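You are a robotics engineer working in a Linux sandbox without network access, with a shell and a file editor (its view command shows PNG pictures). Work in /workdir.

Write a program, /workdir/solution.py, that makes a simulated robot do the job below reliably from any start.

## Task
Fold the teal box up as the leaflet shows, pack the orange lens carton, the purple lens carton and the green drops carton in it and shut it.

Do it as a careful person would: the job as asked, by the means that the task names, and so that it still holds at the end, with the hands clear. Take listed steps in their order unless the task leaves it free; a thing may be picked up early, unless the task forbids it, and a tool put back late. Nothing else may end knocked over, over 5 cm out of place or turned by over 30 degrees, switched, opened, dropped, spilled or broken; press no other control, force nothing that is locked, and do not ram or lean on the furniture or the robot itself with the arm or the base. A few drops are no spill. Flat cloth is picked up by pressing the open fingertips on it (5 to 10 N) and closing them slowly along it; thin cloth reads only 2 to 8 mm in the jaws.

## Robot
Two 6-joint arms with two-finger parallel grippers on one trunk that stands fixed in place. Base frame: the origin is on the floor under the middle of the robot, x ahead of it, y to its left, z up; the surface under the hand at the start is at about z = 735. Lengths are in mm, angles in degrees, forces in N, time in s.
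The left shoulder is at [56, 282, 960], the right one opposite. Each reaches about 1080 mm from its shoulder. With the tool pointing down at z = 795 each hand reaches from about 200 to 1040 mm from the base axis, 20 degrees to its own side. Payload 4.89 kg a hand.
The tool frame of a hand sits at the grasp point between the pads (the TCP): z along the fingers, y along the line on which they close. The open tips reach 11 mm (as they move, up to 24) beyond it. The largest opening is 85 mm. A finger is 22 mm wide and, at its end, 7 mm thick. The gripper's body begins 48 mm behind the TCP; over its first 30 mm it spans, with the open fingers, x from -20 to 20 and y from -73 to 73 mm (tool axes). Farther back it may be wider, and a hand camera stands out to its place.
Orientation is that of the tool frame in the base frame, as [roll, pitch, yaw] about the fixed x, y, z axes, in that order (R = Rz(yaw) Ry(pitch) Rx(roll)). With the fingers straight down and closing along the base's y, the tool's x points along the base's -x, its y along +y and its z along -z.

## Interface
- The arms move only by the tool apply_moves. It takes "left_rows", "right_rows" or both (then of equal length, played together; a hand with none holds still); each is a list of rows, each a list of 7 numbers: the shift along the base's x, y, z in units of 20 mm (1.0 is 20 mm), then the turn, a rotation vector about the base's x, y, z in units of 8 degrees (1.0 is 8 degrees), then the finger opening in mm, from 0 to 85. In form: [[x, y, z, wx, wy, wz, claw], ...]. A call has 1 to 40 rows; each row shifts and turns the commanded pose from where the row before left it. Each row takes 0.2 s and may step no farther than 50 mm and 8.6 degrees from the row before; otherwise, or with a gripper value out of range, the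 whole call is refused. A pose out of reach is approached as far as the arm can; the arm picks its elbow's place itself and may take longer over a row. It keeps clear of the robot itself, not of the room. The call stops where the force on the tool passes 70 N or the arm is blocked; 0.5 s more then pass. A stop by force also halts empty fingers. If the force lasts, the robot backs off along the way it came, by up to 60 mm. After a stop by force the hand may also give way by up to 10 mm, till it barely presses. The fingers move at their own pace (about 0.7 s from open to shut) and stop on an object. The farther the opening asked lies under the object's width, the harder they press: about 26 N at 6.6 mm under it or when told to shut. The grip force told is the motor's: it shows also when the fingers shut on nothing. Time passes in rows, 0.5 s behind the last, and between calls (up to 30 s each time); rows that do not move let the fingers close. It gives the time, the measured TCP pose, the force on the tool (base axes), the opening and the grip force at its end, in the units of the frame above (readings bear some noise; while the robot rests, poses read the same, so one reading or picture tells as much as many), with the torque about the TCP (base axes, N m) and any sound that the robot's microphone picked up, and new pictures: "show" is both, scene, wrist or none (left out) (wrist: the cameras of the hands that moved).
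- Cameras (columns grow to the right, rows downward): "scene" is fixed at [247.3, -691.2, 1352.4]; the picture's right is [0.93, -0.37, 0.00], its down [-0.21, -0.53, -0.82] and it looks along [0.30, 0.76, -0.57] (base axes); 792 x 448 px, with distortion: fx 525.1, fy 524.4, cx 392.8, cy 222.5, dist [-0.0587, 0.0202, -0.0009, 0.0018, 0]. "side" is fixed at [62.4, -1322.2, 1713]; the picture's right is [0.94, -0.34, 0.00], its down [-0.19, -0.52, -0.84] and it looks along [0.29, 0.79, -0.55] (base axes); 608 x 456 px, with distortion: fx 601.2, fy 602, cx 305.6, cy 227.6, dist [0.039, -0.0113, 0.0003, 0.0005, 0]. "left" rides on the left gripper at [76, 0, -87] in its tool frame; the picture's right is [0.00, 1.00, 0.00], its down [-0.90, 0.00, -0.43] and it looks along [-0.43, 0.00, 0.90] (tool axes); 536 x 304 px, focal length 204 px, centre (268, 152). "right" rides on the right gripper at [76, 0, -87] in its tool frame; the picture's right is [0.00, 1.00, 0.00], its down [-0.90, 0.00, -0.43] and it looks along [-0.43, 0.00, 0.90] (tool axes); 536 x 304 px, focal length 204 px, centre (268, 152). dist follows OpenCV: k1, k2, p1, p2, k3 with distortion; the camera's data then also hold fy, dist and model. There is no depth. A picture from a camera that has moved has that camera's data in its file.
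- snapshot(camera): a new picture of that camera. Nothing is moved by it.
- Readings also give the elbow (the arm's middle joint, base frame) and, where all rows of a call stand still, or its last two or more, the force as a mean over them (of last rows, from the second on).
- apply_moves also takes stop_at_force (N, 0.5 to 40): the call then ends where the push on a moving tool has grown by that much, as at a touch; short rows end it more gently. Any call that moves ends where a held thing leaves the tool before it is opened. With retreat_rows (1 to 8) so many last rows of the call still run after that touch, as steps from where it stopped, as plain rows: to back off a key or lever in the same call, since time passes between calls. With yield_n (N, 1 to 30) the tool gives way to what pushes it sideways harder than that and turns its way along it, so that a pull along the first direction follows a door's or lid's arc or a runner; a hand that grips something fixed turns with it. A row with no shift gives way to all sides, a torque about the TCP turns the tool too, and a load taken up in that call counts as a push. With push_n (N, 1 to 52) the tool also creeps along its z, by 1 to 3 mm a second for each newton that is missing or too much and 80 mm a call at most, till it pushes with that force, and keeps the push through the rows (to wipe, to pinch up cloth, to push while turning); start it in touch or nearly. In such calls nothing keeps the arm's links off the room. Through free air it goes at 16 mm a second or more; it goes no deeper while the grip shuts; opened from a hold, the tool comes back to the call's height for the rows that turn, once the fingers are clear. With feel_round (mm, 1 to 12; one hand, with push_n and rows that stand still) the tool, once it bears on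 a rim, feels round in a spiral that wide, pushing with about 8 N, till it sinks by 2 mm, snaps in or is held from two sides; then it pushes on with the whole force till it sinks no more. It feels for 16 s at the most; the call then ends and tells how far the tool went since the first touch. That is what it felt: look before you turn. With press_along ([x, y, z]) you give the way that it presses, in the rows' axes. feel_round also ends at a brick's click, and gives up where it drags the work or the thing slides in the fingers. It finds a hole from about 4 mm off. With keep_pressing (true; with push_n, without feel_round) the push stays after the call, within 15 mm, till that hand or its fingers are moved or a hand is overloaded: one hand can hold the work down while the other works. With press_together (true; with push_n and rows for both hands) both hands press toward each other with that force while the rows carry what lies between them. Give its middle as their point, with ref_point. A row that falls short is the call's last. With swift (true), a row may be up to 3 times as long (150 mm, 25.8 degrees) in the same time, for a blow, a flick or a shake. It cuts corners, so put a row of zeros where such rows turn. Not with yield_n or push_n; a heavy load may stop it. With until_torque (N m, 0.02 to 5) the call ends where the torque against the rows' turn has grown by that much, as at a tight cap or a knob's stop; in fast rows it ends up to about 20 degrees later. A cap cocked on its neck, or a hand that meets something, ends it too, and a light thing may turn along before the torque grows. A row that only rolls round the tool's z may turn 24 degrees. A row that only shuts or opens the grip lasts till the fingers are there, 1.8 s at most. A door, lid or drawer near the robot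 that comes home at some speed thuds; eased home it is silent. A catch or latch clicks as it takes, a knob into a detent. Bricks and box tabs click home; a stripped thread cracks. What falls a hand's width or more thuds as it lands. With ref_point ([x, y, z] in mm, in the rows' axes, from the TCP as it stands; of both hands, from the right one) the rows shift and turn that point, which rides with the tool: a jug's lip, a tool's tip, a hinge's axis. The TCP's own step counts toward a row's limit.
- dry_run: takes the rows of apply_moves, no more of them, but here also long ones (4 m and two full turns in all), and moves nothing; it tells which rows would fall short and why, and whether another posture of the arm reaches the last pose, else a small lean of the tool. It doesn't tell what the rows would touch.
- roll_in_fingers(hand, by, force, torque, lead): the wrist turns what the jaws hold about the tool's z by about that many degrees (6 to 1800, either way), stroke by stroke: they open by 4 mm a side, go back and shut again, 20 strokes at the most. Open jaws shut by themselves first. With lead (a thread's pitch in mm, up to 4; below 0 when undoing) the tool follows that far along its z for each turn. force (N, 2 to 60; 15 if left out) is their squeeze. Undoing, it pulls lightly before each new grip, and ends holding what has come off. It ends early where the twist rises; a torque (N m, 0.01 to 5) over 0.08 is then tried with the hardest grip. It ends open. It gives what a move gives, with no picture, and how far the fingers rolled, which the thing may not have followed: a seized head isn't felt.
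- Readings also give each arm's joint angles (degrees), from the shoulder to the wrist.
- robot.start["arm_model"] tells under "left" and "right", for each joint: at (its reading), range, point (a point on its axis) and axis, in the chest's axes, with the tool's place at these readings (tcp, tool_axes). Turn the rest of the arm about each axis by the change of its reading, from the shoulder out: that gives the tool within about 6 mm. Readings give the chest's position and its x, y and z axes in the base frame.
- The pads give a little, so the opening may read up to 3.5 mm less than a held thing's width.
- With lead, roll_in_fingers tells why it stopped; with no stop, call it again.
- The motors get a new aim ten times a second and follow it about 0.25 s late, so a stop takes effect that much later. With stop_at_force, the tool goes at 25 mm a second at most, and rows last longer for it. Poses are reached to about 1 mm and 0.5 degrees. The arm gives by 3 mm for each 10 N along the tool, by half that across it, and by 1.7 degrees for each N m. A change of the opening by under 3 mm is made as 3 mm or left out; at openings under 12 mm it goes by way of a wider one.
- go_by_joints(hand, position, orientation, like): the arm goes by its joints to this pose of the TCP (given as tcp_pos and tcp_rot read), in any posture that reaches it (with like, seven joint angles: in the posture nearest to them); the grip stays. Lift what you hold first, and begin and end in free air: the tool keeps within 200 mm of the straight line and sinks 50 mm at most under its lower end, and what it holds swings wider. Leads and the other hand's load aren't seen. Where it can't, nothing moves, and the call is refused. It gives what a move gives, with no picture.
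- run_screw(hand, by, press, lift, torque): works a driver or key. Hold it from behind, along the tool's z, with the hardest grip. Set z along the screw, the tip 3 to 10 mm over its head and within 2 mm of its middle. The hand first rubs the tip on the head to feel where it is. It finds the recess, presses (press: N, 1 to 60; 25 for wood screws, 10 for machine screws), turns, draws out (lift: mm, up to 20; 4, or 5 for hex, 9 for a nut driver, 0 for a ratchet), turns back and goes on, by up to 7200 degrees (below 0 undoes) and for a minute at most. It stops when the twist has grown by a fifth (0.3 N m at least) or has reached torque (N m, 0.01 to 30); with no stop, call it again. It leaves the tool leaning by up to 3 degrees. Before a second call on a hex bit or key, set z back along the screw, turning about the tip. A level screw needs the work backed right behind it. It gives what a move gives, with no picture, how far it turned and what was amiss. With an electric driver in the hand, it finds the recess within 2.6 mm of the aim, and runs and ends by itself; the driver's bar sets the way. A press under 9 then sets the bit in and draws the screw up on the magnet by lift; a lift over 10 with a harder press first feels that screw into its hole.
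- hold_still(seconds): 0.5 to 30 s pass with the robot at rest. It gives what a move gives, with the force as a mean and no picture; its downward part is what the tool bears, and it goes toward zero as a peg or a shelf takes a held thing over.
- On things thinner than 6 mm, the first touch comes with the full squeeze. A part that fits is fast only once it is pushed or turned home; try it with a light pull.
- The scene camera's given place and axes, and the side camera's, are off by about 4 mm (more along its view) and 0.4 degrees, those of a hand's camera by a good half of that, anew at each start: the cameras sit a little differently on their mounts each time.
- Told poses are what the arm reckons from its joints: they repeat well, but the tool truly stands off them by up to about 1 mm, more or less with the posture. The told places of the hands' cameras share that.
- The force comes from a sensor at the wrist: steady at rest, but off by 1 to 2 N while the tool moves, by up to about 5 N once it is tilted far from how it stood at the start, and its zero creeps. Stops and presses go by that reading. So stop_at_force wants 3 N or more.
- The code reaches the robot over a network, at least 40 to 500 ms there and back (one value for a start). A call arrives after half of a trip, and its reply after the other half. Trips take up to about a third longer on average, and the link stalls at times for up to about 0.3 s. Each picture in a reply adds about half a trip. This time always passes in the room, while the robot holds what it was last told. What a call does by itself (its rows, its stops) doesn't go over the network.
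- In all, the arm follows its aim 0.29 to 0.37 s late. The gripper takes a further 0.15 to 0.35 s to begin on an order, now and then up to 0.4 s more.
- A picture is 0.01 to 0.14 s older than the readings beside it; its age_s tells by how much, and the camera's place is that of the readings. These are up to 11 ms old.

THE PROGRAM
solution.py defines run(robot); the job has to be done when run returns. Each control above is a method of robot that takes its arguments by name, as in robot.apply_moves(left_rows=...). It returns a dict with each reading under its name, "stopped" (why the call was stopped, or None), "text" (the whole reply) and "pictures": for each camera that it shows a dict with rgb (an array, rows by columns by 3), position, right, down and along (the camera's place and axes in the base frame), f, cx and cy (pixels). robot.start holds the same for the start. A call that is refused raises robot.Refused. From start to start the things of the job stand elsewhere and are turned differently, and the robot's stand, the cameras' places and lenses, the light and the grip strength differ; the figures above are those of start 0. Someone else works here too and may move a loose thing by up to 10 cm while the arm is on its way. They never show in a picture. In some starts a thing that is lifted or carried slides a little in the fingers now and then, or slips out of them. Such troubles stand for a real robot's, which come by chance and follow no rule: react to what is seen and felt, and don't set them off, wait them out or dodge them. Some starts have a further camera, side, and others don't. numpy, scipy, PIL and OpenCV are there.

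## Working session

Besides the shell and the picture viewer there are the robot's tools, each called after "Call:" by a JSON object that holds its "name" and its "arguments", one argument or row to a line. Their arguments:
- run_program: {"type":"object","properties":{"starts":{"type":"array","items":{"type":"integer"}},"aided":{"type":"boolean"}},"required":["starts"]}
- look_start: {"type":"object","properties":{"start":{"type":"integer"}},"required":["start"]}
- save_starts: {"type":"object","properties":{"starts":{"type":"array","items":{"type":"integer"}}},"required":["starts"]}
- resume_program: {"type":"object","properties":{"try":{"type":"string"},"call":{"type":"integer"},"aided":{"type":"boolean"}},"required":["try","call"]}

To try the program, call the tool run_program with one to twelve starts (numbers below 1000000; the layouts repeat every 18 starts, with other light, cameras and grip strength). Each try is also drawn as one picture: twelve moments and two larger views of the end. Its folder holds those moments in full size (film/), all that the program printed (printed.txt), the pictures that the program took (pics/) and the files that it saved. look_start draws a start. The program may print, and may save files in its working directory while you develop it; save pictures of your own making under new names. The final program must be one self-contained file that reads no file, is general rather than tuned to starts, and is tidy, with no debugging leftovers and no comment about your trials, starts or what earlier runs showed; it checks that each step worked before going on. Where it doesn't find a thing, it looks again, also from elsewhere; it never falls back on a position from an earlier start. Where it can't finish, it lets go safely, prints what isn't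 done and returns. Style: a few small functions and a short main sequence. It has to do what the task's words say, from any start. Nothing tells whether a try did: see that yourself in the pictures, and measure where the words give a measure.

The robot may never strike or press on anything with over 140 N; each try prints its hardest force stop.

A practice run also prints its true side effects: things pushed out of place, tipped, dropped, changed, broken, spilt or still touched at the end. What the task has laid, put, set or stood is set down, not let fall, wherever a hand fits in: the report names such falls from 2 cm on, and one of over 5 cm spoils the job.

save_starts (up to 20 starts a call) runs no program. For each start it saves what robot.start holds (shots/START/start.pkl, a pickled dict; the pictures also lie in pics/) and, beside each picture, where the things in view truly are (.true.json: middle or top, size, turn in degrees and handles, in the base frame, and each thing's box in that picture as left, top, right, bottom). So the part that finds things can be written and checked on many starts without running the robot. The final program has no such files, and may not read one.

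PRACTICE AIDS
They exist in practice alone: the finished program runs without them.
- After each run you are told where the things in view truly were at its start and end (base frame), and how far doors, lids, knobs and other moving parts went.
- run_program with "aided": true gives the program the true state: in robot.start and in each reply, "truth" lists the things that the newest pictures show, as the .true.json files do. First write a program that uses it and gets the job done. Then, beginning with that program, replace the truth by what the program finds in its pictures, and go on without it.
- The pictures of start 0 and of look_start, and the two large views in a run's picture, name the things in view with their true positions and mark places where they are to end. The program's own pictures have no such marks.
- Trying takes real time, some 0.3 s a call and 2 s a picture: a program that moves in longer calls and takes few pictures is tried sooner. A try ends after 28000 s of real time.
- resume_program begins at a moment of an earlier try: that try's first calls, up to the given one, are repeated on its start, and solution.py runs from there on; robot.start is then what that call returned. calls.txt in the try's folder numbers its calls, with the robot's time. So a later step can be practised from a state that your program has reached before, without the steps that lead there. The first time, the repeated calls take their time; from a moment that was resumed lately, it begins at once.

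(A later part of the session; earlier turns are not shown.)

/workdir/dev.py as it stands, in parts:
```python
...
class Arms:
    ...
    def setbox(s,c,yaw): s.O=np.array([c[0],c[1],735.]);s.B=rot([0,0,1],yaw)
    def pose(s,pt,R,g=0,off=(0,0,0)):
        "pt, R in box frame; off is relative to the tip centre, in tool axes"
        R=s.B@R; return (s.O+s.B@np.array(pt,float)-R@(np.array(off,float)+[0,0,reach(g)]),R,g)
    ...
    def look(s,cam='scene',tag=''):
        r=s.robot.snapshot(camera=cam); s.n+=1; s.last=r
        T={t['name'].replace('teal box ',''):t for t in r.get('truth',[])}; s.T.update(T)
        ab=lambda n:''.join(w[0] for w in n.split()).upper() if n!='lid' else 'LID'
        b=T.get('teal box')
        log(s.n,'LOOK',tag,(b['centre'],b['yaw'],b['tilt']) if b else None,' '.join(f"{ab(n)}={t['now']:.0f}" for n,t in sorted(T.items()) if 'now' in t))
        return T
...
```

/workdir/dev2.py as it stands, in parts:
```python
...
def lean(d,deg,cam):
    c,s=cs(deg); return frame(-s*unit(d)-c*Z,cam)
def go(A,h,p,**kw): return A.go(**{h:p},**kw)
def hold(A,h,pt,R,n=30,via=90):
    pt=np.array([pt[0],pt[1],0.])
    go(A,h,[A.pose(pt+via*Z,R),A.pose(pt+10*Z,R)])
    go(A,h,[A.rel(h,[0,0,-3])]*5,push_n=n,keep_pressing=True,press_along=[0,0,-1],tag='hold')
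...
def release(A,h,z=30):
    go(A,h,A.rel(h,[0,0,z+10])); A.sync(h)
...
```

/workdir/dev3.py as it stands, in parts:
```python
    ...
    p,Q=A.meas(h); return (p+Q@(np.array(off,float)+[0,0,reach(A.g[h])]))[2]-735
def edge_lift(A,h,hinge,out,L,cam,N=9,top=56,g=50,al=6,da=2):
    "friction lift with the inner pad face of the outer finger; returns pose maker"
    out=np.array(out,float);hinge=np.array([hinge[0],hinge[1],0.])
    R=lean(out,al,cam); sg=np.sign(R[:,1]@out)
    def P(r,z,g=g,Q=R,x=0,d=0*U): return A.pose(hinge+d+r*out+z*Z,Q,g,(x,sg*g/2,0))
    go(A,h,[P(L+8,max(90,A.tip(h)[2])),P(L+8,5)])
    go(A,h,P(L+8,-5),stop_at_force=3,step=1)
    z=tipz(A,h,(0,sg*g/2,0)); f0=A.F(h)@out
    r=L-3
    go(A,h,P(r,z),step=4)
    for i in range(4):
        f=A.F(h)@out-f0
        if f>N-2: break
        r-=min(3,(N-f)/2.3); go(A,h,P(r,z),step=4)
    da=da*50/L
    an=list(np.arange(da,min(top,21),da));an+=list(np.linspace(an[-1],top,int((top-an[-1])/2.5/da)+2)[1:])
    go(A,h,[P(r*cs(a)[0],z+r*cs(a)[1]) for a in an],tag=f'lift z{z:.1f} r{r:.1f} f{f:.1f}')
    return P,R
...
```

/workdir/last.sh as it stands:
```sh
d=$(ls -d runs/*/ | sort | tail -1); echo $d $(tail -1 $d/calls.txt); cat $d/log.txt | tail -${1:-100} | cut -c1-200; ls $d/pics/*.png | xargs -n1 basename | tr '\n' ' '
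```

Call:
{"name": "resume_program", "arguments": {
  "try": "017_start2",
  "call": 44,
  "aided": true
}}

```text
start 2: the program ran to its end; ended at 198 s after 16 calls; force stops 0; side effects: parcel back is still touched; picture: runs/019_start2/film.png
truly, at the start (base frame, mm): teal box middle [452.0, 145.0, 736.0], turned 1.0 degrees; orange lens carton middle [559.0, -322.0, 744.0], turned 42.0 degrees; teal box inside top [452.0, 146.0, 738.0], turned 1.0 degrees; purple lens carton middle [389.0, -286.0, 744.0], turned -69.0 degrees; green drops carton middle [567.0, -116.0, 744.0], turned -111.0 degrees; teal box right side middle [556.0, 146.0, 736.0], turned to -0.0 degrees (shut 90.0, open 0.0); teal box right back ear middle [554.0, 253.0, 736.0], turned to 0.0 degrees (shut 90.0, open 0.0); teal box back wall middle [451.0, 253.0, 736.0], turned to -0.0 degrees (shut 90.0, open 0.0); teal box right front ear middle [557.0, 38.0, 736.0], turned to -0.0 degrees (shut 90.0, open 0.0); teal box right lid wing middle [543.0, 360.0, 736.0], turned to 0.0 degrees (shut 90.0, open 0.0); box leaflet middle [813.0, 43.0, 868.0], turned -85.0 degrees; teal box front wall middle [454.0, 36.0, 736.0], turned to -0.0 degrees (shut 90.0, open 0.0); teal box lid middle [450.0, 356.0, 736.0], turned to 0.0 degrees (shut 90.0, open 0.0); teal box wall top middle [454.0, 6.0, 736.0], turned to -0.0 degrees (shut 90.0, open 0.0); teal box left side middle [349.0, 144.0, 736.0], turned to -0.0 degrees (shut 90.0, open 0.0); teal box left back ear middle [348.0, 251.0, 736.0], turned to 0.0 degrees (shut 90.0, open 0.0)
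truly, at the end (base frame, mm): teal box middle [471.0, 70.0, 736.0], turned 1.0 degrees; orange lens carton middle [559.0, -322.0, 744.0], turned 42.0 degrees; teal box inside top [471.0, 72.0, 738.0], turned 1.0 degrees; purple lens carton middle [381.0, -430.0, 744.0], turned -90.0 degrees; green drops carton middle [471.0, -431.0, 744.0], turned -90.0 degrees; teal box back wall middle [470.0, 178.0, 736.0], turned to -0.0 degrees (shut 90.0, open 0.0); teal box left back ear middle [387.0, 177.0, 762.0], turned to 0.1 degrees (shut 90.0, open 0.0); teal box right back ear middle [552.0, 178.0, 762.0], turned to 0.1 degrees (shut 90.0, open 0.0); teal box lid middle [469.0, 281.0, 737.0], turned to 0.4 degrees (shut 90.0, open 0.0); teal box left front ear middle [417.0, -10.0, 769.0], turned to 87.8 degrees (shut 90.0, open 0.0); teal box left lid wing middle [377.0, 284.0, 737.0], turned to 0.2 degrees (shut 90.0, open 0.0); teal box right lid wing middle [561.0, 286.0, 737.0], turned to 0.2 degrees (shut 90.0, open 0.0); teal box right front ear middle [526.0, -10.0, 769.0], turned to 84.4 degrees (shut 90.0, open 0.0); teal box front wall middle [472.0, -38.0, 737.0], turned to 0.1 degrees (shut 90.0, open 0.0); teal box left side middle [388.0, 69.0, 762.0], turned to 76.0 degrees (shut 90.0, open 0.0); teal box wall top middle [473.0, -68.0, 737.0], turned to -0.0 degrees (shut 90.0, open 0.0)
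truly, parts that move: teal box right side turns from 90 (shut) to 0 (open) degrees: -0 at the start, -0 to 90 on the way, 77.2 at the end; teal box right back ear turns from 90 (shut) to 0 (open) degrees: 0 at the start, 0 to 0.1 on the way, 0.1 at the end; teal box back wall turns from 90 (shut) to 0 (open) degrees: -0 at the start, -0.1 to 0.3 on the way, -0 at the end; teal box right front ear turns from 90 (shut) to 0 (open) degrees: -0 at the start, -0 to 144.6 on the way, 84.4 at the end; teal box right lid wing turns from 90 (shut) to 0 (open) degrees: 0 at the start, 0 to 0.2 on the way, 0.2 at the end; teal box front wall turns from 90 (shut) to 0 (open) degrees: -0 at the start, -0 to 0.1 on the way, 0.1 at the end; teal box lid turns from 90 (shut) to 0 (open) degrees: 0 at the start, -0.3 to 0.4 on the way, 0.4 at the end; teal box wall top turns from 90 (shut) to 0 (open) degrees: -0 at the start, -0 to -0 on the way, -0 at the end
```

```bash
cd /workdir && sh last.sh
```

```text
runs/019_start2/ 60 197.5 s snapshot
1  l [ -0.9 109.8   9.8] F[ 0.8 -0.5 -0.6] g0.0 e0.9 | r [  -2.1 -130.6  130.1] F[-0.7  0.1  0.1] g49.6 e0.6 
2 hold l [ -0.5 109.8   5.4] F[-1.7 -1.3 19. ] g0.0 e1.8 | r [  -2.  -130.4  129.8] F[-0.3  0.1  0.3] g49.6 e0.3 
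3 ear l [ -0.4 109.8   5.4] F[-1.6 -1.4 18.9] g0.0 e1.8 | r [  80.2 -123.5   23.9] F[-0.3  0.3  0.4] g35.5 e0.3 
4 grip l [ -0.2 109.8   5.4] F[-2.1 -1.4 19.1] g0.0 e1.8 | r [  76.8 -123.9   24.4] F[0.6 0.9 2.9] g2.7 e0.8 
5 swing l [ -0.  109.5   5.4] F[-1.7 -2.1 19.2] g0.0 e1.8 | r [ 50.4 -42.2  24.4] F[-1.4  5.1  2.1] g3.2 e1.4 
     ([471.0, 70.0, 736.0], 1.0, 0) LS=76 RFE=145 RS=90
7  l [  0.1 109.5   5.3] F[-2.2 -1.3 21.6] g0.0 e1.9 | r [ 31.6 -79.1  24.6] F[-2.4  2.5  1.8] g2.7 e1.0 
8  l [  0.1 109.6   5.4] F[-1.6 -0.7 18.7] g0.0 e1.8 | r [ 31.6 -79.2 110.9] F[0.  0.6 0.4] g20.1 e1.2 
     ([472.0, 70.0, 736.0], 1.0, 0) LS=76 RFE=84 RS=77
9 ear l [  0.2 109.4   5.5] F[-2.  -1.5 19.5] g0.0 e1.7 | r [ -81.8 -123.5   24.2] F[-0.  -0.1  0.8] g36.0 e1.4 
10 grip l [  0.2 109.4   5.5] F[-2.4 -1.9 19. ] g0.0 e1.7 | r [ -77.2 -123.2   24.4] F[0.  2.5 1.2] g2.7 e0.9 
11 swing l [  0.2 109.2   5.5] F[-1.3 -1.7 19. ] g0.0 e1.8 | r [-54.8 -40.5  24.6] F[2.8 6.8 1.6] g2.7 e1.2 
     ([471.0, 70.0, 736.0], 1.0, 0) LFE=150 LS=89 RFE=84
13  l [  0.3 109.2   5.5] F[-1.6 -1.7 19. ] g0.0 e1.8 | r [-32.4 -79.   24.7] F[2.1 2.7 2.6] g2.7 e0.8 
14  l [  0.3 109.3   5.5] F[-1.6 -1.5 18.6] g0.0 e1.8 | r [-33.5 -79.6 109.8] F[0.2 0.5 0.3] g20.1 e1.0 
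     ([471.0, 70.0, 736.0], 1.0, 0) LFE=88 LS=76 RFE=84
15 LOOK  ([471.0, 70.0, 736.0], 1.0, 0) BW=-0 FW=0 LBE=0 LFE=88 LLW=0 LS=76 LID=0 RBE=0 RFE=84 RLW=0 WT=-0
16 LOOK  ([471.0, 70.0, 736.0], 1.0, 0) BW=-0 FW=0 LBE=0 LFE=88 LLW=0 LS=76 LID=0 RBE=0 RFE=84 RLW=0 WT=-0
062_scene.png 067_scene.png 070_scene.png 073_scene.png 076_scene.png 077_scene.png 078_side.png 
```

```bash
cd /workdir && cat >> dev3.py <<'E'
def front(A,h,dbg='scene'):
    P,R=edge_lift(A,h,(0,-82),-V,110.3,-U,N=7,top=48)
    def T(pv,pz,lam,g):
        R=lean(-V,lam,-U); return A.pose([0,pv,pz],R,g,(0,np.sign(R[:,1]@V)*g/2,0))
    go(A,h,[P(125,80),P(125,105)],step=20)
    go(A,h,[T(-215,105,20,49),T(-215,30,20,49)],show=dbg);A.ang()
    go(A,h,[T(-82-110*cs(a)[0]-10,max(30,110*cs(a)[1]-17),20,49) for a in range(20,91,7)],step=12,tag='raise',show=dbg);A.ang()
    def roll(psi):
        c,s=cs(psi); return T(-82+6.5*psi/90+38*s-10*c,54.8+38*c+2*s,20,49)
    for lo,hi in((10,50),(60,90)):
        go(A,h,[roll(p) for p in range(lo,hi+1,10)],step=5,tag='roll',show=dbg);A.ang()
    def down(phi):
        c,s=cs(phi); pv=-75.5+38*c+1.3*s; lam=max(0,20*(1-phi/60))
        return T(pv,54.8-38*s+1.3*c,lam,(pv+83.8)/cs(lam)[0])
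    for lo,hi in((5,30),(35,60),(65,85)):
        go(A,h,[down(p) for p in range(lo,hi+1,5)],step=3,tag='down',show=dbg);A.ang()
    go(A,h,[A.pose([0,-78.7,15],lean(V,0,-U),0)]*6,tag='pinch',show=dbg);A.ang()
E
cat > solution.py <<'E'
import sys; sys.path.insert(0,'/workdir')
from dev3 import *
def run(robot):
    A=Arms(robot); A.setbox([471,70],0.7)
    release(A,'left',40)
    hold(A,'left',(0,50),lean(V,45,-U),35,via=40)
    front(A,'right')
    A.look('right')
    A.go(right=[A.rel('right',[0,0,0],30)]*3+[A.rel('right',[0,0,80],30)])
    A.look()
    A.look('side')
E
```

```text
(no output)
```

Call:
{"name": "resume_program", "arguments": {
  "try": "019_start2",
  "call": 60,
  "aided": true
}}

```text
start 2: the program ran to its end; ended at 238 s after 20 calls; force stops 0; side effects: parcel is still touched; picture: runs/020_start2/film.png
truly, at the start (base frame, mm): teal box middle [452.0, 145.0, 736.0], turned 1.0 degrees; orange lens carton middle [559.0, -322.0, 744.0], turned 42.0 degrees; teal box inside top [452.0, 146.0, 738.0], turned 1.0 degrees; purple lens carton middle [389.0, -286.0, 744.0], turned -69.0 degrees; green drops carton middle [567.0, -116.0, 744.0], turned -111.0 degrees; teal box right side middle [556.0, 146.0, 736.0], turned to -0.0 degrees (shut 90.0, open 0.0); teal box right back ear middle [554.0, 253.0, 736.0], turned to 0.0 degrees (shut 90.0, open 0.0); teal box back wall middle [451.0, 253.0, 736.0], turned to -0.0 degrees (shut 90.0, open 0.0); teal box right front ear middle [557.0, 38.0, 736.0], turned to -0.0 degrees (shut 90.0, open 0.0); teal box right lid wing middle [543.0, 360.0, 736.0], turned to 0.0 degrees (shut 90.0, open 0.0); box leaflet middle [813.0, 43.0, 868.0], turned -85.0 degrees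; teal box front wall middle [454.0, 36.0, 736.0], turned to -0.0 degrees (shut 90.0, open 0.0); teal box lid middle [450.0, 356.0, 736.0], turned to 0.0 degrees (shut 90.0, open 0.0); teal box wall top middle [454.0, 6.0, 736.0], turned to -0.0 degrees (shut 90.0, open 0.0); teal box left side middle [349.0, 144.0, 736.0], turned to -0.0 degrees (shut 90.0, open 0.0); teal box left back ear middle [348.0, 251.0, 736.0], turned to 0.0 degrees (shut 90.0, open 0.0)
truly, at the end (base frame, mm): teal box middle [472.0, 71.0, 736.0], turned 0.0 degrees; orange lens carton middle [559.0, -322.0, 744.0], turned 42.0 degrees; teal box inside top [472.0, 72.0, 738.0], turned 0.0 degrees; purple lens carton middle [381.0, -430.0, 744.0], turned -90.0 degrees; green drops carton middle [471.0, -431.0, 744.0], turned -90.0 degrees; teal box back wall middle [471.0, 179.0, 737.0], turned to 0.4 degrees (shut 90.0, open 0.0); teal box right back ear middle [553.0, 179.0, 762.0], turned to 0.1 degrees (shut 90.0, open 0.0); teal box left back ear middle [388.0, 178.0, 762.0], turned to 0.1 degrees (shut 90.0, open 0.0); teal box right front ear middle [526.0, -10.0, 769.0], turned to 84.4 degrees (shut 90.0, open 0.0); teal box left front ear middle [418.0, -9.0, 769.0], turned to 87.7 degrees (shut 90.0, open 0.0); teal box right side middle [554.0, 71.0, 762.0], turned to 77.1 degrees (shut 90.0, open 0.0); teal box left side middle [389.0, 70.0, 762.0], turned to 75.9 degrees (shut 90.0, open 0.0); teal box front wall middle [473.0, -38.0, 737.0], turned to 0.3 degrees (shut 90.0, open 0.0); teal box wall top middle [473.0, -68.0, 737.0], turned to -0.2 degrees (shut 90.0, open 0.0); teal box lid middle [470.0, 282.0, 737.0], turned to -0.4 degrees (shut 90.0, open 0.0); teal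 box inner wall middle [473.0, -97.0, 737.0], turned to -0.2 degrees (shut 90.0, open 0.0)
truly, parts that move: teal box right side turns from 90 (shut) to 0 (open) degrees: -0 at the start, -0 to 90 on the way, 77.1 at the end; teal box right back ear turns from 90 (shut) to 0 (open) degrees: 0 at the start, 0 to 0.1 on the way, 0.1 at the end; teal box back wall turns from 90 (shut) to 0 (open) degrees: -0 at the start, -0.1 to 0.4 on the way, 0.4 at the end; teal box right front ear turns from 90 (shut) to 0 (open) degrees: -0 at the start, -0 to 144.6 on the way, 84.4 at the end; teal box right lid wing turns from 90 (shut) to 0 (open) degrees: 0 at the start, 0 to 0.2 on the way, 0.2 at the end; teal box front wall turns from 90 (shut) to 0 (open) degrees: -0 at the start, -0 to 0.3 on the way, 0.3 at the end; teal box lid turns from 90 (shut) to 0 (open) degrees: 0 at the start, -0.4 to 0.4 on the way, -0.4 at the end; teal box wall top turns from 90 (shut) to 0 (open) degrees: -0 at the start, -0.2 to -0 on the way, -0.2 at the end
```

```bash
cd /workdir && sh last.sh
```

```text
runs/020_start2/ 80 237.6 s snapshot
1  l [ -0.3 111.2  48.7] F[ 1.3  0.2 -1.7] g0.0 e6.6 | r [-33.  -78.4 109.6] F[0.4 0.6 0.4] g20.1 e0.6 
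2  l [-0.1 49.5 10.3] F[ 1.4 -0.8 -1. ] g0.0 e0.7 | r [-33.3 -78.7 109.7] F[0.4 0.1 0.3] g20.1 e0.2 
3 hold l [ 0.5 49.2  6.3] F[-5.4 -1.2 35.3] g0.0 e1.2 | r [-33.6 -78.7 109.9] F[0.7 0.4 0.6] g20.1 e0.2 
4  l [ 0.5 49.3  6.3] F[-4.9 -2.4 35.7] g0.0 e1.2 | r [  -0.4 -176.5    8.3] F[0.  0.6 0.5] g50.0 e1.3 
5  l [ 0.6 49.3  6.3] F[-4.5 -1.2 35.4] g0.0 e1.2 | r [  -0.5 -176.     3.3] F[-0.4  0.9  0.3] g50.0 e0.0 STOP stopped in row 7 (right hand): the force on the tool changed by as muc
6  l [ 0.6 49.3  6.3] F[-4.4 -1.1 34.9] g0.0 e1.2 | r [   0.7 -166.3    3.6] F[ 1.8 -7.9  0.3] g51.2 e1.8 
7 lift z0.7 r107.3 f8.8 l [ 1.  49.6  6.2] F[-3.1 -0.5 35.1] g0.0 e1.4 | r [   0.8 -128.4   83.1] F[-0.2  0.7  0.8] g50.0 e0.9 
8  l [ 1.  49.6  6.1] F[-2.7 -0.3 35. ] g0.0 e1.4 | r [   0.8 -182.   107.4] F[-0.2  0.4 -0.1] g50.0 e0.8 
9  l [ 1.  49.7  6.2] F[-1.2 -2.  35.2] g0.0 e1.4 | r [   0.3 -237.3   21.9] F[-0.5  1.5  0.7] g50.0 e0.9 
     ([472.0, 71.0, 736.0], 0.0, 0) LFE=88 LS=76 RFE=84 RS=77
10 raise l [ 1.  49.7  6.2] F[ 0.1 -2.  34.7] g0.0 e1.4 | r [   0.5 -114.6   84.3] F[-0.3  1.1  1.1] g50.0 e0.8 
     ([472.0, 71.0, 736.0], 0.0, 0) LFE=88 LS=76 RFE=84 RS=77
11 roll l [ 1.1 49.7  6.2] F[-0.5 -0.8 35. ] g0.0 e1.5 | r [  1.6 -78.8  72.1] F[-0.6  1.   1.3] g50.0 e1.5 
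     ([472.0, 71.0, 736.0], 0.0, 0) LFE=88 LS=76 RFE=84 RS=77
12 roll l [ 1.1 49.7  6.2] F[-0.5 -1.2 35.3] g0.0 e1.5 | r [  1.1 -59.7  48.3] F[-1.1  1.6  0.8] g50.0 e1.4 
     ([472.0, 71.0, 736.0], 0.0, 0) LFE=88 LS=76 RFE=84 RS=77
13 down l [ 1.1 49.7  6.2] F[-0.2 -1.5 35.1] g0.0 e1.5 | r [  1.3 -62.1  32.9] F[-0.6  0.7  1. ] g42.8 e1.5 
     ([472.0, 71.0, 736.0], 0.0, 0) LFE=88 LS=76 RFE=84 RS=77
14 down l [ 1.1 49.7  6.2] F[-0.4 -1.5 34.9] g0.0 e1.5 | r [  1.6 -69.   22.9] F[0.9 0.1 0.3] g28.7 e1.7 
     ([472.0, 71.0, 736.0], 0.0, 0) LFE=88 LS=76 RFE=84 RS=77
15 down l [ 1.1 49.7  6.2] F[-0.6 -0.9 35.2] g0.0 e1.5 | r [  1.  -76.9  17.3] F[0.6 0.6 0.4] g12.8 e1.0 
     ([472.0, 71.0, 736.0], 0.0, 0) LFE=88 LS=76 RFE=84 RS=77
16 pinch l [ 1.2 49.7  6.2] F[-0.2 -1.4 35.1] g0.0 e1.6 | r [  1.  -78.2  14.9] F[0.2 1.  0.2] g0.0 e1.0 
     ([472.0, 71.0, 736.0], 0.0, 0) LFE=88 LS=76 RFE=84 RS=77
17 LOOK  ([472.0, 71.0, 736.0], 0.0, 0) BW=0 FW=0 IW=-0 LBE=0 LFE=88 LS=76 LID=-0 RBE=0 RFE=84 RS=77 WT=-0
18  l [ 1.2 49.7  6.2] F[-0.1 -1.4 35. ] g0.0 e1.6 | r [  1.3 -78.1  95.4] F[-0.2  0.7  0. ] g29.9 e1.3 
19 LOOK  ([472.0, 71.0, 736.0], 0.0, 0) BW=0 FW=0 IW=-0 LBE=0 LFE=88 LS=76 LID=-0 RBE=0 RFE=84 RS=77 WT=-0
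20 LOOK  ([472.0, 71.0, 736.0], 0.0, 0) BW=0 FW=0 IW=-0 LBE=0 LFE=88 LS=76 LID=-0 RBE=0 RFE=84 RS=77 WT=-0
084_side.png 094_scene.png 095_scene.png 096_scene.png 097_scene.png 098_scene.png 099_scene.png 100_scene.png 101_scene.png 102_right.png 104_scene.png 105_side.png 
```

```bash
cd /workdir && cat > solution.py <<'E'
import sys; sys.path.insert(0,'/workdir')
from dev3 import *
def run(robot):
    A=Arms(robot); A.setbox([471,70],0.7)
    r=107.3
    for k in range(8):
        a0,a1=k*1.8,(k+1)*1.8
        rows=[[0,r*(cs(a)[0]-cs(a+.9)[0])/20,r*(cs(a+.9)[1]-cs(a)[1])/20,0,0,0,50] for a in (a0,a0+.9)]
        A.r=q=A.robot.apply_moves(right_rows=rows,show='wrist')
        log(a1,A.tip('right'),A.F('right'),q['right_opening'],A.F('left'),[(t['name'][9:],t['now']) for t in q['truth'] if t['name'][9:] in('front wall','wall top','inner wall')])
E
```

```text
(no output)
```

Call:
{"name": "resume_program", "arguments": {
  "try": "020_start2",
  "call": 66,
  "aided": true
}}

```text
start 2: the program ran to its end; ended at 215 s after 8 calls; force stops 0; side effects: parcel is still touched; parcel inner is still touched; picture: runs/021_start2/film.png
truly, at the start (base frame, mm): teal box middle [452.0, 145.0, 736.0], turned 1.0 degrees; orange lens carton middle [559.0, -322.0, 744.0], turned 42.0 degrees; teal box inside top [452.0, 146.0, 738.0], turned 1.0 degrees; purple lens carton middle [389.0, -286.0, 744.0], turned -69.0 degrees; green drops carton middle [567.0, -116.0, 744.0], turned -111.0 degrees; teal box right side middle [556.0, 146.0, 736.0], turned to -0.0 degrees (shut 90.0, open 0.0); teal box right back ear middle [554.0, 253.0, 736.0], turned to 0.0 degrees (shut 90.0, open 0.0); teal box back wall middle [451.0, 253.0,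 736.0], turned to -0.0 degrees (shut 90.0, open 0.0); teal box right front ear middle [557.0, 38.0, 736.0], turned to -0.0 degrees (shut 90.0, open 0.0); teal box right lid wing middle [543.0, 360.0, 736.0], turned to 0.0 degrees (shut 90.0, open 0.0); box leaflet middle [813.0, 43.0, 868.0], turned -85.0 degrees; teal box front wall middle [454.0, 36.0, 736.0], turned to -0.0 degrees (shut 90.0, open 0.0); teal box lid middle [450.0, 356.0, 736.0], turned to 0.0 degrees (shut 90.0, open 0.0); teal box wall top middle [454.0, 6.0, 736.0], turned to -0.0 degrees (shut 90.0, open 0.0); teal box left side middle [349.0, 144.0, 736.0], turned to -0.0 degrees (shut 90.0, open 0.0); teal box left back ear middle [348.0, 251.0, 736.0], turned to 0.0 degrees (shut 90.0, open 0.0)
truly, at the end (base frame, mm): teal box middle [472.0, 71.0, 736.0], turned 0.0 degrees; orange lens carton middle [559.0, -322.0, 744.0], turned 42.0 degrees; teal box inside top [472.0, 72.0, 738.0], turned 0.0 degrees; purple lens carton middle [381.0, -430.0, 744.0], turned -90.0 degrees; green drops carton middle [471.0, -431.0, 744.0], turned -90.0 degrees; teal box inner wall middle [473.0, -95.0, 755.0], turned to 5.6 degrees (shut 90.0, open 0.0); teal box back wall middle [471.0, 179.0, 736.0], turned to 0.3 degrees (shut 90.0, open 0.0); teal box wall top middle [473.0, -67.0, 745.0], turned to 6.2 degrees (shut 90.0, open 0.0); teal box front wall middle [473.0, -37.0, 740.0], turned to 8.1 degrees (shut 90.0, open 0.0); teal box right back ear middle [553.0, 179.0, 762.0], turned to 0.1 degrees (shut 90.0, open 0.0); teal box left back ear middle [388.0, 178.0, 762.0], turned to 0.1 degrees (shut 90.0, open 0.0); teal box right front ear middle [526.0, -10.0, 769.0], turned to 84.4 degrees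 (shut 90.0, open 0.0); teal box left front ear middle [418.0, -9.0, 769.0], turned to 87.8 degrees (shut 90.0, open 0.0); teal box right side middle [554.0, 71.0, 762.0], turned to 77.1 degrees (shut 90.0, open 0.0); teal box left side middle [389.0, 70.0, 762.0], turned to 75.9 degrees (shut 90.0, open 0.0); teal box lid middle [470.0, 282.0, 737.0], turned to -0.3 degrees (shut 90.0, open 0.0)
truly, parts that move: teal box right side turns from 90 (shut) to 0 (open) degrees: -0 at the start, -0 to 77.2 on the way, 77.1 at the end; teal box right back ear turns from 90 (shut) to 0 (open) degrees: 0 at the start, 0 to 0.1 on the way, 0.1 at the end; teal box back wall turns from 90 (shut) to 0 (open) degrees: -0 at the start, -0 to 0.3 on the way, 0.3 at the end; teal box right front ear turns from 90 (shut) to 0 (open) degrees: -0 at the start, -0 to 84.4 on the way, 84.4 at the end; teal box right lid wing turns from 90 (shut) to 0 (open) degrees: 0 at the start, 0 to 0.2 on the way, 0.2 at the end; teal box front wall turns from 90 (shut) to 0 (open) degrees: -0 at the start, -0 to 8.1 on the way, 8.1 at the end; teal box lid turns from 90 (shut) to 0 (open) degrees: 0 at the start, -0.3 to 0.4 on the way, -0.3 at the end; teal box wall top turns from 90 (shut) to 0 (open) degrees: -0 at the start, -0 to 6.2 on the way, 6.2 at the end
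```

```bash
cd /workdir && sh last.sh
```

```text
runs/021_start2/ 74 215.3 s apply_moves
1.8 [   0.7 -166.2    6.7] [ 0.1 -6.1  0.3] 50.8 [-4.2 -0.8 35. ] [('inner wall', 0.8), ('wall top', 0.9), ('front wall', 0.9)]
3.6 [   0.7 -165.9    9.9] [ 0.2 -4.9  0.3] 50.8 [-3.9 -0.2 35.2] [('inner wall', 1.5), ('wall top', 1.7), ('front wall', 1.7)]
5.4 [   0.9 -165.7   12.8] [-0.3 -5.6  0.3] 50.8 [-4.1 -0.2 35.1] [('inner wall', 2.3), ('wall top', 2.6), ('front wall', 2.5)]
7.2 [   0.9 -165.2   16.3] [-0.2 -4.7  0.3] 50.8 [-3.9  0.  35.1] [('inner wall', 3.1), ('wall top', 3.4), ('front wall', 3.5)]
9.0 [   0.7 -164.5   19.6] [ 0.1 -4.6  0. ] 50.8 [-3.7 -0.3 35.1] [('inner wall', 4.0), ('wall top', 4.3), ('front wall', 4.4)]
10.8 [   0.9 -163.7   22.8] [ 0.7 -3.7 -0.1] 50.8 [-4.1  0.2 35.1] [('inner wall', 4.3), ('wall top', 4.8), ('front wall', 5.8)]
12.6 [   0.9 -163.2   26.1] [ 0.1 -3.1  0.3] 50.3 [-4.4  0.4 35.1] [('inner wall', 4.9), ('wall top', 5.4), ('front wall', 6.8)]
14.4 [   0.6 -162.3   29.7] [ 0.8 -3.4  0.2] 50.3 [-3.8  0.5 35. ] [('inner wall', 5.6), ('wall top', 6.2), ('front wall', 8.0)]
093_right.png 094_right.png 096_right.png 097_right.png 098_right.png 099_right.png 100_right.png 101_right.png 
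```

```bash
cd /workdir && python3 - <<'E'
s=open('dev3.py').read()
s=s.replace("g=50,al=6,da=2):","g=50,al=6,da=2,shrink=0):")
s=s.replace("go(A,h,[P(r*cs(a)[0],z+r*cs(a)[1]) for a in an],tag","rr=lambda a:r-shrink*min(1,a/15)\n    go(A,h,[P(rr(a)*cs(a)[0],z+rr(a)*cs(a)[1]) for a in an],show='scene',tag")
s=s.replace("-U,N=7,top=48)","-U,N=8,top=52,shrink=3);A.ang()")
open('dev3.py','w').write(s)
E
cat > solution.py <<'E'
import sys; sys.path.insert(0,'/workdir')
from dev3 import *
def run(robot):
    A=Arms(robot); A.setbox([471,70],0.7)
    release(A,'left',40)
    hold(A,'left',(0,50),lean(V,45,-U),35,via=40)
    front(A,'right')
    A.look('right')
    A.go(right=[A.rel('right',[0,0,0],30)]*3+[A.rel('right',[0,0,80],30)])
    A.look()
    A.look('side')
E
```

```text
(no output)
```

Call:
{"name": "resume_program", "arguments": {
  "try": "019_start2",
  "call": 60,
  "aided": true
}}

```text
start 2: the program ran to its end; ended at 239 s after 20 calls; force stops 0; side effects: parcel is still touched; picture: runs/022_start2/film.png
truly, at the start (base frame, mm): teal box middle [452.0, 145.0, 736.0], turned 1.0 degrees; orange lens carton middle [559.0, -322.0, 744.0], turned 42.0 degrees; teal box inside top [452.0, 146.0, 738.0], turned 1.0 degrees; purple lens carton middle [389.0, -286.0, 744.0], turned -69.0 degrees; green drops carton middle [567.0, -116.0, 744.0], turned -111.0 degrees; teal box right side middle [556.0, 146.0, 736.0], turned to -0.0 degrees (shut 90.0, open 0.0); teal box right back ear middle [554.0, 253.0, 736.0], turned to 0.0 degrees (shut 90.0, open 0.0); teal box back wall middle [451.0, 253.0, 736.0], turned to -0.0 degrees (shut 90.0, open 0.0); teal box right front ear middle [557.0, 38.0, 736.0], turned to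 -0.0 degrees (shut 90.0, open 0.0); teal box right lid wing middle [543.0, 360.0, 736.0], turned to 0.0 degrees (shut 90.0, open 0.0); box leaflet middle [813.0, 43.0, 868.0], turned -85.0 degrees; teal box front wall middle [454.0, 36.0, 736.0], turned to -0.0 degrees (shut 90.0, open 0.0); teal box lid middle [450.0, 356.0, 736.0], turned to 0.0 degrees (shut 90.0, open 0.0); teal box wall top middle [454.0, 6.0, 736.0], turned to -0.0 degrees (shut 90.0, open 0.0); teal box left side middle [349.0, 144.0, 736.0], turned to -0.0 degrees (shut 90.0, open 0.0); teal box left back ear middle [348.0, 251.0, 736.0], turned to 0.0 degrees (shut 90.0, open 0.0)
truly, at the end (base frame, mm): teal box middle [472.0, 71.0, 736.0], turned 1.0 degrees; orange lens carton middle [559.0, -322.0, 744.0], turned 42.0 degrees; teal box inside top [472.0, 73.0, 738.0], turned 1.0 degrees; purple lens carton middle [381.0, -430.0, 744.0], turned -90.0 degrees; green drops carton middle [471.0, -431.0, 744.0], turned -90.0 degrees; teal box back wall middle [471.0, 179.0, 737.0], turned to 0.4 degrees (shut 90.0, open 0.0); teal box right back ear middle [553.0, 179.0, 762.0], turned to 0.1 degrees (shut 90.0, open 0.0); teal box left back ear middle [388.0, 178.0, 762.0], turned to 0.1 degrees (shut 90.0, open 0.0); teal box right front ear middle [527.0, -10.0, 769.0], turned to 84.3 degrees (shut 90.0, open 0.0); teal box left front ear middle [418.0, -9.0, 769.0], turned to 87.7 degrees (shut 90.0, open 0.0); teal box right side middle [554.0, 72.0, 762.0], turned to 77.1 degrees (shut 90.0, open 0.0); teal box left side middle [389.0, 70.0, 762.0], turned to 75.9 degrees (shut 90.0, open 0.0); teal box front wall middle [473.0, -37.0, 741.0], turned to 10.4 degrees (shut 90.0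, open 0.0); teal box wall top middle [473.0, -66.0, 747.0], turned to -0.6 degrees (shut 90.0, open 0.0); teal box inner wall middle [473.0, -95.0, 751.0], turned to -1.1 degrees (shut 90.0, open 0.0); teal box lid middle [470.0, 282.0, 737.0], turned to -0.4 degrees (shut 90.0, open 0.0)
truly, parts that move: teal box right side turns from 90 (shut) to 0 (open) degrees: -0 at the start, -0 to 77.2 on the way, 77.1 at the end; teal box right back ear turns from 90 (shut) to 0 (open) degrees: 0 at the start, 0 to 0.1 on the way, 0.1 at the end; teal box back wall turns from 90 (shut) to 0 (open) degrees: -0 at the start, -0 to 0.4 on the way, 0.4 at the end; teal box right front ear turns from 90 (shut) to 0 (open) degrees: -0 at the start, -0 to 84.4 on the way, 84.3 at the end; teal box right lid wing turns from 90 (shut) to 0 (open) degrees: 0 at the start, 0 to 0.2 on the way, 0.2 at the end; teal box front wall turns from 90 (shut) to 0 (open) degrees: -0 at the start, -0 to 36.3 on the way, 10.4 at the end; teal box lid turns from 90 (shut) to 0 (open) degrees: 0 at the start, -0.4 to 0.4 on the way, -0.4 at the end; teal box wall top turns from 90 (shut) to 0 (open) degrees: -0 at the start, -0.6 to 15.3 on the way, -0.6 at the end
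```

```bash
cd /workdir && sh last.sh
```

```text
runs/022_start2/ 80 238.8 s snapshot
1  l [ -0.3 111.2  48.7] F[ 1.3  0.2 -1.7] g0.0 e6.6 | r [-33.  -78.4 109.6] F[0.4 0.6 0.4] g20.1 e0.6 
2  l [-0.1 49.2 10.5] F[ 1.4 -1.  -1.1] g0.0 e1.0 | r [-33.2 -78.8 109.7] F[0.5 0.6 0.2] g20.1 e0.2 
3 hold l [ 0.5 49.   6.3] F[-2.5 -3.6 34.7] g0.0 e1.3 | r [-33.6 -78.7 109.8] F[0.6 0.3 0.5] g20.1 e0.2 
4  l [ 0.5 49.   6.3] F[-2.2 -4.6 34.4] g0.0 e1.3 | r [  -0.3 -175.8    8.5] F[0.4 0.9 0.7] g50.0 e1.1 
5  l [ 0.6 49.1  6.3] F[-1.9 -3.2 34.6] g0.0 e1.3 | r [  -0.5 -175.9    3.3] F[0.  0.9 0.6] g50.0 e0.0 STOP stopped in row 8 (right hand): the force on the tool changed by as muc
6  l [ 0.6 49.2  6.3] F[-1.8 -2.5 34.6] g0.0 e1.2 | r [   0.7 -166.3    3.5] F[-1.2 -7.1  0.4] g51.2 e1.8 
7 lift z0.7 r107.3 f8.0 l [ 0.7 50.   6.2] F[-1.3 -0.7 34. ] g0.0 e1.2 | r [   1.  -122.1   86.8] F[ 0.2 -3.7  2.2] g50.3 e1.8 
     ([472.0, 71.0, 736.0], 1.0, 0) FW=36 IW=14 LFE=88 LS=76 RFE=84 RS=77 WT=15
8  l [ 0.8 50.1  6.2] F[-3.5  0.2 34.7] g0.0 e1.3 | r [   0.3 -182.   107.4] F[ 0.1  0.7 -0.3] g50.0 e0.4 
9  l [ 0.8 50.1  6.3] F[-3.8 -0.3 35.7] g0.0 e1.3 | r [   0.5 -237.8   22.6] F[0.2 1.4 0.9] g50.0 e1.1 
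     ([472.0, 71.0, 736.0], 1.0, 0) FW=10 IW=-1 LFE=88 LS=76 RFE=84 RS=77
10 raise l [ 0.9 50.   6.2] F[-3.1 -0.1 35.2] g0.0 e1.3 | r [   0.3 -114.9   84.7] F[-0.5  1.2  0.5] g50.0 e0.5 
     ([472.0, 71.0, 736.0], 1.0, 0) FW=10 IW=-1 LFE=88 LS=76 RFE=84 RS=77
11 roll l [ 1.  50.   6.2] F[-3.5 -0.2 35.4] g0.0 e1.4 | r [  0.7 -78.5  72.5] F[0.  0.8 0.5] g50.0 e0.9 
     ([472.0, 71.0, 736.0], 1.0, 0) FW=10 IW=-1 LFE=88 LS=76 RFE=84 RS=77
12 roll l [ 1.1 50.   6.2] F[-2.6 -0.7 34.5] g0.0 e1.4 | r [  1.3 -59.8  48.5] F[-0.4  0.9  0.4] g50.0 e1.7 
     ([472.0, 71.0, 736.0], 1.0, 0) FW=10 IW=-1 LFE=88 LS=76 RFE=84 RS=77
13 down l [ 1.1 50.   6.2] F[-2.4 -0.3 34.7] g0.0 e1.4 | r [  1.1 -62.3  33.8] F[-0.1  0.7  0.9] g42.8 e1.4 
     ([472.0, 71.0, 736.0], 1.0, 0) FW=10 IW=-1 LFE=88 LS=76 RFE=84 RS=77
14 down l [ 1.1 50.   6.2] F[-2.2 -0.1 34.9] g0.0 e1.4 | r [  1.1 -69.1  22.9] F[0.3 0.3 0.3] g28.7 e1.3 
     ([472.0, 71.0, 736.0], 1.0, 0) FW=10 IW=-1 LFE=88 LS=76 RFE=84 RS=77
15 down l [ 1.2 50.   6.2] F[-2.4 -0.1 34.8] g0.0 e1.5 | r [  1.5 -77.   18. ] F[0.4 0.4 0.6] g12.8 e1.8 
     ([472.0, 71.0, 736.0], 1.0, 0) FW=10 IW=-1 LFE=88 LS=76 RFE=84 RS=77
16 pinch l [ 1.2 50.   6.2] F[-2.   0.  34.9] g0.0 e1.5 | r [  1.4 -77.9  15.8] F[ 0.4 -0.   0.3] g0.0 e1.8 
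     ([472.0, 71.0, 736.0], 1.0, 0) FW=10 IW=-1 LFE=88 LS=76 RFE=84 RS=77
17 LOOK  ([472.0, 71.0, 736.0], 1.0, 0) BW=0 FW=10 IW=-1 LBE=0 LFE=88 LS=76 LID=-0 RBE=0 RFE=84 RS=77 WT=-1
18  l [ 1.2 50.1  6.4] F[-0.3 -1.3 34.4] g0.0 e1.5 | r [  1.5 -77.8  96.2] F[ 0.6 -0.1 -0.2] g29.9 e1.9 
19 LOOK  ([472.0, 71.0, 736.0], 1.0, 0) BW=0 FW=10 IW=-1 LBE=0 LFE=88 LS=76 LID=-0 RBE=0 RFE=84 RS=77 WT=-1
20 LOOK  ([472.0, 71.0, 736.0], 1.0, 0) BW=0 FW=10 IW=-1 LBE=0 LFE=88 LS=76 LID=-0 RBE=0 RFE=84 RS=77 WT=-1
085_side.png 092_scene.png 094_scene.png 095_scene.png 096_scene.png 097_scene.png 098_scene.png 099_scene.png 100_scene.png 101_scene.png 102_right.png 104_scene.png 105_side.png 
```

```bash
cd /workdir && python3 - <<'E'
s=open('dev3.py').read()
s=s.replace("N=8,top=52,shrink=3","N=8,top=85,shrink=3")
s=s.replace("[P(125,80),P(125,105)]","[P(50,104),P(110,90),P(130,90)]")
s=s.replace("T(-215,105,20,49),T(-215,30,20,49)","T(-215,90,20,49),T(-215,25,20,49)").replace("max(30,110","max(25,110")
open('dev3.py','w').write(s)
E
```

```text
(no output)
```

Call:
{"name": "resume_program", "arguments": {
  "try": "019_start2",
  "call": 60,
  "aided": true
}}

```text
start 2: the program ran to its end; ended at 248 s after 21 calls; force stops 0; side effects: parcel is still touched; picture: runs/023_start2/film.png
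truly, at the start (base frame, mm): teal box middle [452.0, 145.0, 736.0], turned 1.0 degrees; orange lens carton middle [559.0, -322.0, 744.0], turned 42.0 degrees; teal box inside top [452.0, 146.0, 738.0], turned 1.0 degrees; purple lens carton middle [389.0, -286.0, 744.0], turned -69.0 degrees; green drops carton middle [567.0, -116.0, 744.0], turned -111.0 degrees; teal box right side middle [556.0, 146.0, 736.0], turned to -0.0 degrees (shut 90.0, open 0.0); teal box right back ear middle [554.0, 253.0, 736.0], turned to 0.0 degrees (shut 90.0, open 0.0); teal box back wall middle [451.0, 253.0, 736.0], turned to -0.0 degrees (shut 90.0, open 0.0); teal box right front ear middle [557.0, 38.0, 736.0], turned to -0.0 degrees (shut 90.0, open 0.0); teal box right lid wing middle [543.0, 360.0, 736.0], turned to 0.0 degrees (shut 90.0, open 0.0); box leaflet middle [813.0, 43.0, 868.0], turned -85.0 degrees; teal box front wall middle [454.0, 36.0, 736.0], turned to -0.0 degrees (shut 90.0, open 0.0); teal box lid middle [450.0, 356.0, 736.0], turned to 0.0 degrees (shut 90.0, open 0.0); teal box wall top middle [454.0, 6.0, 736.0], turned to -0.0 degrees (shut 90.0, open 0.0); teal box left side middle [349.0, 144.0, 736.0], turned to -0.0 degrees (shut 90.0, open 0.0); teal box left back ear middle [348.0, 251.0, 736.0], turned to 0.0 degrees (shut 90.0, open 0.0)
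truly, at the end (base frame, mm): teal box middle [472.0, 71.0, 736.0], turned 0.0 degrees; orange lens carton middle [559.0, -322.0, 744.0], turned 42.0 degrees; teal box inside top [472.0, 73.0, 738.0], turned 0.0 degrees; purple lens carton middle [381.0, -430.0, 744.0], turned -90.0 degrees; green drops carton middle [471.0, -431.0, 744.0], turned -90.0 degrees; teal box back wall middle [471.0, 179.0, 737.0], turned to 0.6 degrees (shut 90.0, open 0.0); teal box inner wall middle [473.0, -30.0, 808.0], turned to 47.4 degrees (shut 90.0, open 0.0); teal box wall top middle [473.0, -43.0, 782.0], turned to 21.6 degrees (shut 90.0, open 0.0); teal box left back ear middle [388.0, 178.0, 762.0], turned to 0.1 degrees (shut 90.0, open 0.0); teal box right back ear middle [553.0, 179.0, 762.0], turned to 0.1 degrees (shut 90.0, open 0.0); teal box front wall middle [473.0, -26.0, 758.0], turned to 53.2 degrees (shut 90.0, open 0.0); teal box right front ear middle [527.0, -9.0, 769.0], turned to 84.5 degrees (shut 90.0, open 0.0); teal box left front ear middle [418.0, -9.0, 769.0], turned to 87.8 degrees (shut 90.0, open 0.0); teal box left side middle [389.0, 70.0, 762.0], turned to 76.0 degrees (shut 90.0, open 0.0); teal box right side middle [554.0, 72.0, 762.0], turned to 77.2 degrees (shut 90.0, open 0.0); teal box lid middle [470.0, 282.0, 737.0], turned to -0.7 degrees (shut 90.0, open 0.0)
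truly, parts that move: teal box right side turns from 90 (shut) to 0 (open) degrees: -0 at the start, -0 to 79.2 on the way, 77.2 at the end; teal box right back ear turns from 90 (shut) to 0 (open) degrees: 0 at the start, 0 to 0.1 on the way, 0.1 at the end; teal box back wall turns from 90 (shut) to 0 (open) degrees: -0 at the start, -0 to 0.6 on the way, 0.6 at the end; teal box right front ear turns from 90 (shut) to 0 (open) degrees: -0 at the start, -0 to 118 on the way, 84.5 at the end; teal box right lid wing turns from 90 (shut) to 0 (open) degrees: 0 at the start, 0 to 0.2 on the way, 0.2 at the end; teal box front wall turns from 90 (shut) to 0 (open) degrees: -0 at the start, -0 to 95.3 on the way, 53.2 at the end; teal box lid turns from 90 (shut) to 0 (open) degrees: 0 at the start, -0.7 to 0.4 on the way, -0.7 at the end; teal box wall top turns from 90 (shut) to 0 (open) degrees: -0 at the start, -0 to 43.3 on the way, 21.6 at the end
```

```bash
cd /workdir && sh last.sh
```

```text
runs/023_start2/ 81 248.1 s snapshot
1  l [ -0.1 111.3  48.8] F[ 1.3  0.4 -2. ] g0.0 e6.4 | r [-33.  -78.5 109.5] F[0.5 0.8 0.2] g20.1 e0.6 
2  l [-0.1 49.2 10.5] F[ 1.4 -1.  -1.1] g0.0 e0.9 | r [-33.2 -78.7 109.6] F[0.5 0.5 0. ] g20.1 e0.3 
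3 hold l [ 0.2 49.   6.3] F[-2.9 -3.3 34.9] g0.0 e1.3 | r [-33.6 -78.7 109.8] F[0.3 0.4 0. ] g20.1 e0.2 
4  l [ 0.3 49.   6.3] F[-3.1 -4.  35.1] g0.0 e1.3 | r [  -0.4 -175.8    8.7] F[0.3 0.9 0.4] g50.0 e1.3 
5  l [ 0.3 49.   6.3] F[-2.4 -3.3 34.4] g0.0 e1.3 | r [  -0.5 -175.3    3.3] F[0.3 0.3 0.8] g50.0 e0.0 STOP stopped in row 8 (right hand): the force on the tool changed by as muc
6  l [ 0.4 49.1  6.3] F[-2.1 -2.5 35.1] g0.0 e1.3 | r [   0.7 -166.6    3.4] F[-0.3 -6.7  0.2] g50.8 e2.1 
8 lift z0.7 r107.3 f7.0 l [ 0.5 50.   6.3] F[-1.5 -0.3 34.4] g0.0 e1.1 | r [  1.6 -67.4 109.1] F[-1.2 -1.5  4.1] g50.3 e2.7 
     ([472.0, 71.0, 736.0], 1.0, 0) FW=65 IW=14 LFE=88 LS=76 RFE=84 RS=77 WT=21
9  l [ 0.5 50.   6.3] F[-1.8  0.1 34.6] g0.0 e1.1 | r [   1.5 -187.2   93.2] F[0.  0.8 0.4] g50.0 e1.7 
10  l [ 0.6 50.   6.3] F[-1.3 -1.9 35.1] g0.0 e1.2 | r [   1.2 -238.1   17.1] F[-0.4  1.6  1.1] g50.0 e1.4 
     ([472.0, 71.0, 736.0], 1.0, 0) FW=28 LFE=88 LS=76 RFE=84 RS=77 WT=6
11 raise l [ 0.7 50.1  6.3] F[-1.1 -1.8 35. ] g0.0 e1.2 | r [   0.9 -115.5   84.6] F[0.2 0.3 0.2] g49.6 e1.1 
     ([472.0, 71.0, 736.0], 1.0, 0) FW=81 IW=5 LFE=88 LS=76 RFE=87 RS=77 WT=12
12 roll l [ 0.7 50.1  6.3] F[-1.1 -1.9 34.7] g0.0 e1.2 | r [  1.7 -79.3  73.6] F[-0.6 -1.   4.3] g50.0 e2.1 
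     ([472.0, 71.0, 736.0], 1.0, 0) FW=95 IW=13 LFE=110 LS=75 RFE=111 RS=76 WT=27
13 roll l [ 0.7 50.2  6.3] F[-0.5 -1.8 34. ] g0.0 e1.2 | r [  2.1 -59.7  55.6] F[-4.4  1.6 16.7] g51.7 e7.0 
     ([472.0, 71.0, 736.0], 1.0, 0) FW=95 IW=31 LFE=117 LS=77 RFE=118 RS=77 WT=43
14 down l [ 0.9 50.1  6.3] F[ 0.6 -2.7 33.2] g0.0 e1.3 | r [  2.2 -55.7  52.5] F[-7.5 13.  38.2] g50.3 e19.2 
     ([472.0, 71.0, 736.0], 1.0, 0) FW=94 IW=65 LFE=114 LS=78 RFE=115 RS=77 WT=20
15 down l [ 0.8 50.1  6.3] F[-0.5 -2.5 34.5] g0.0 e1.3 | r [  3.1 -68.3  29.5] F[ 0.7 -0.4 11.3] g45.2 e6.0 
     ([472.0, 71.0, 736.0], 1.0, 0) FW=88 IW=67 LFE=104 LS=78 RFE=104 RS=78 WT=24
16 down l [ 0.8 50.1  6.3] F[-0.1 -2.3 33.7] g0.0 e1.3 | r [  3.  -73.5  29. ] F[-1.   5.5 22.4] g44.4 e10.5 
     ([472.0, 71.0, 736.0], 1.0, 0) FW=83 IW=78 LFE=95 LS=78 RFE=96 RS=78 WT=18
17 pinch l [ 0.8 50.1  6.3] F[-0.  -2.3 33.8] g0.0 e1.3 | r [  3.2 -75.4  27.7] F[-2.   5.  23.7] g44.4 e11.3 
     ([472.0, 71.0, 736.0], 1.0, 0) FW=81 IW=82 LFE=92 LS=79 RFE=93 RS=79 WT=18
18 LOOK  ([472.0, 71.0, 736.0], 1.0, 0) BW=0 FW=81 IW=82 LBE=0 LFE=92 LS=79 LID=-0 RBE=0 RFE=93 RS=79 WT=18
19  l [ 0.8 50.4  6.3] F[-0.8 -2.  33.8] g0.0 e1.4 | r [  1.7 -78.3  95.4] F[0.1 0.7 0.1] g31.6 e0.0 STOP stopped in row 5 (right hand): the held thing left the tool; the comma
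20 LOOK  ([472.0, 71.0, 736.0], 0.0, 0) BW=1 FW=53 IW=47 LBE=0 LFE=88 LS=76 LID=-1 RBE=0 RFE=84 RS=77 WT=22
21 LOOK  ([472.0, 71.0, 736.0], 0.0, 0) BW=1 FW=53 IW=47 LBE=0 LFE=88 LS=76 LID=-1 RBE=0 RFE=84 RS=77 WT=22
085_side.png 092_scene.png 093_scene.png 095_scene.png 096_scene.png 097_scene.png 098_scene.png 099_scene.png 100_scene.png 101_scene.png 102_scene.png 103_right.png 105_scene.png 106_side.png 
```

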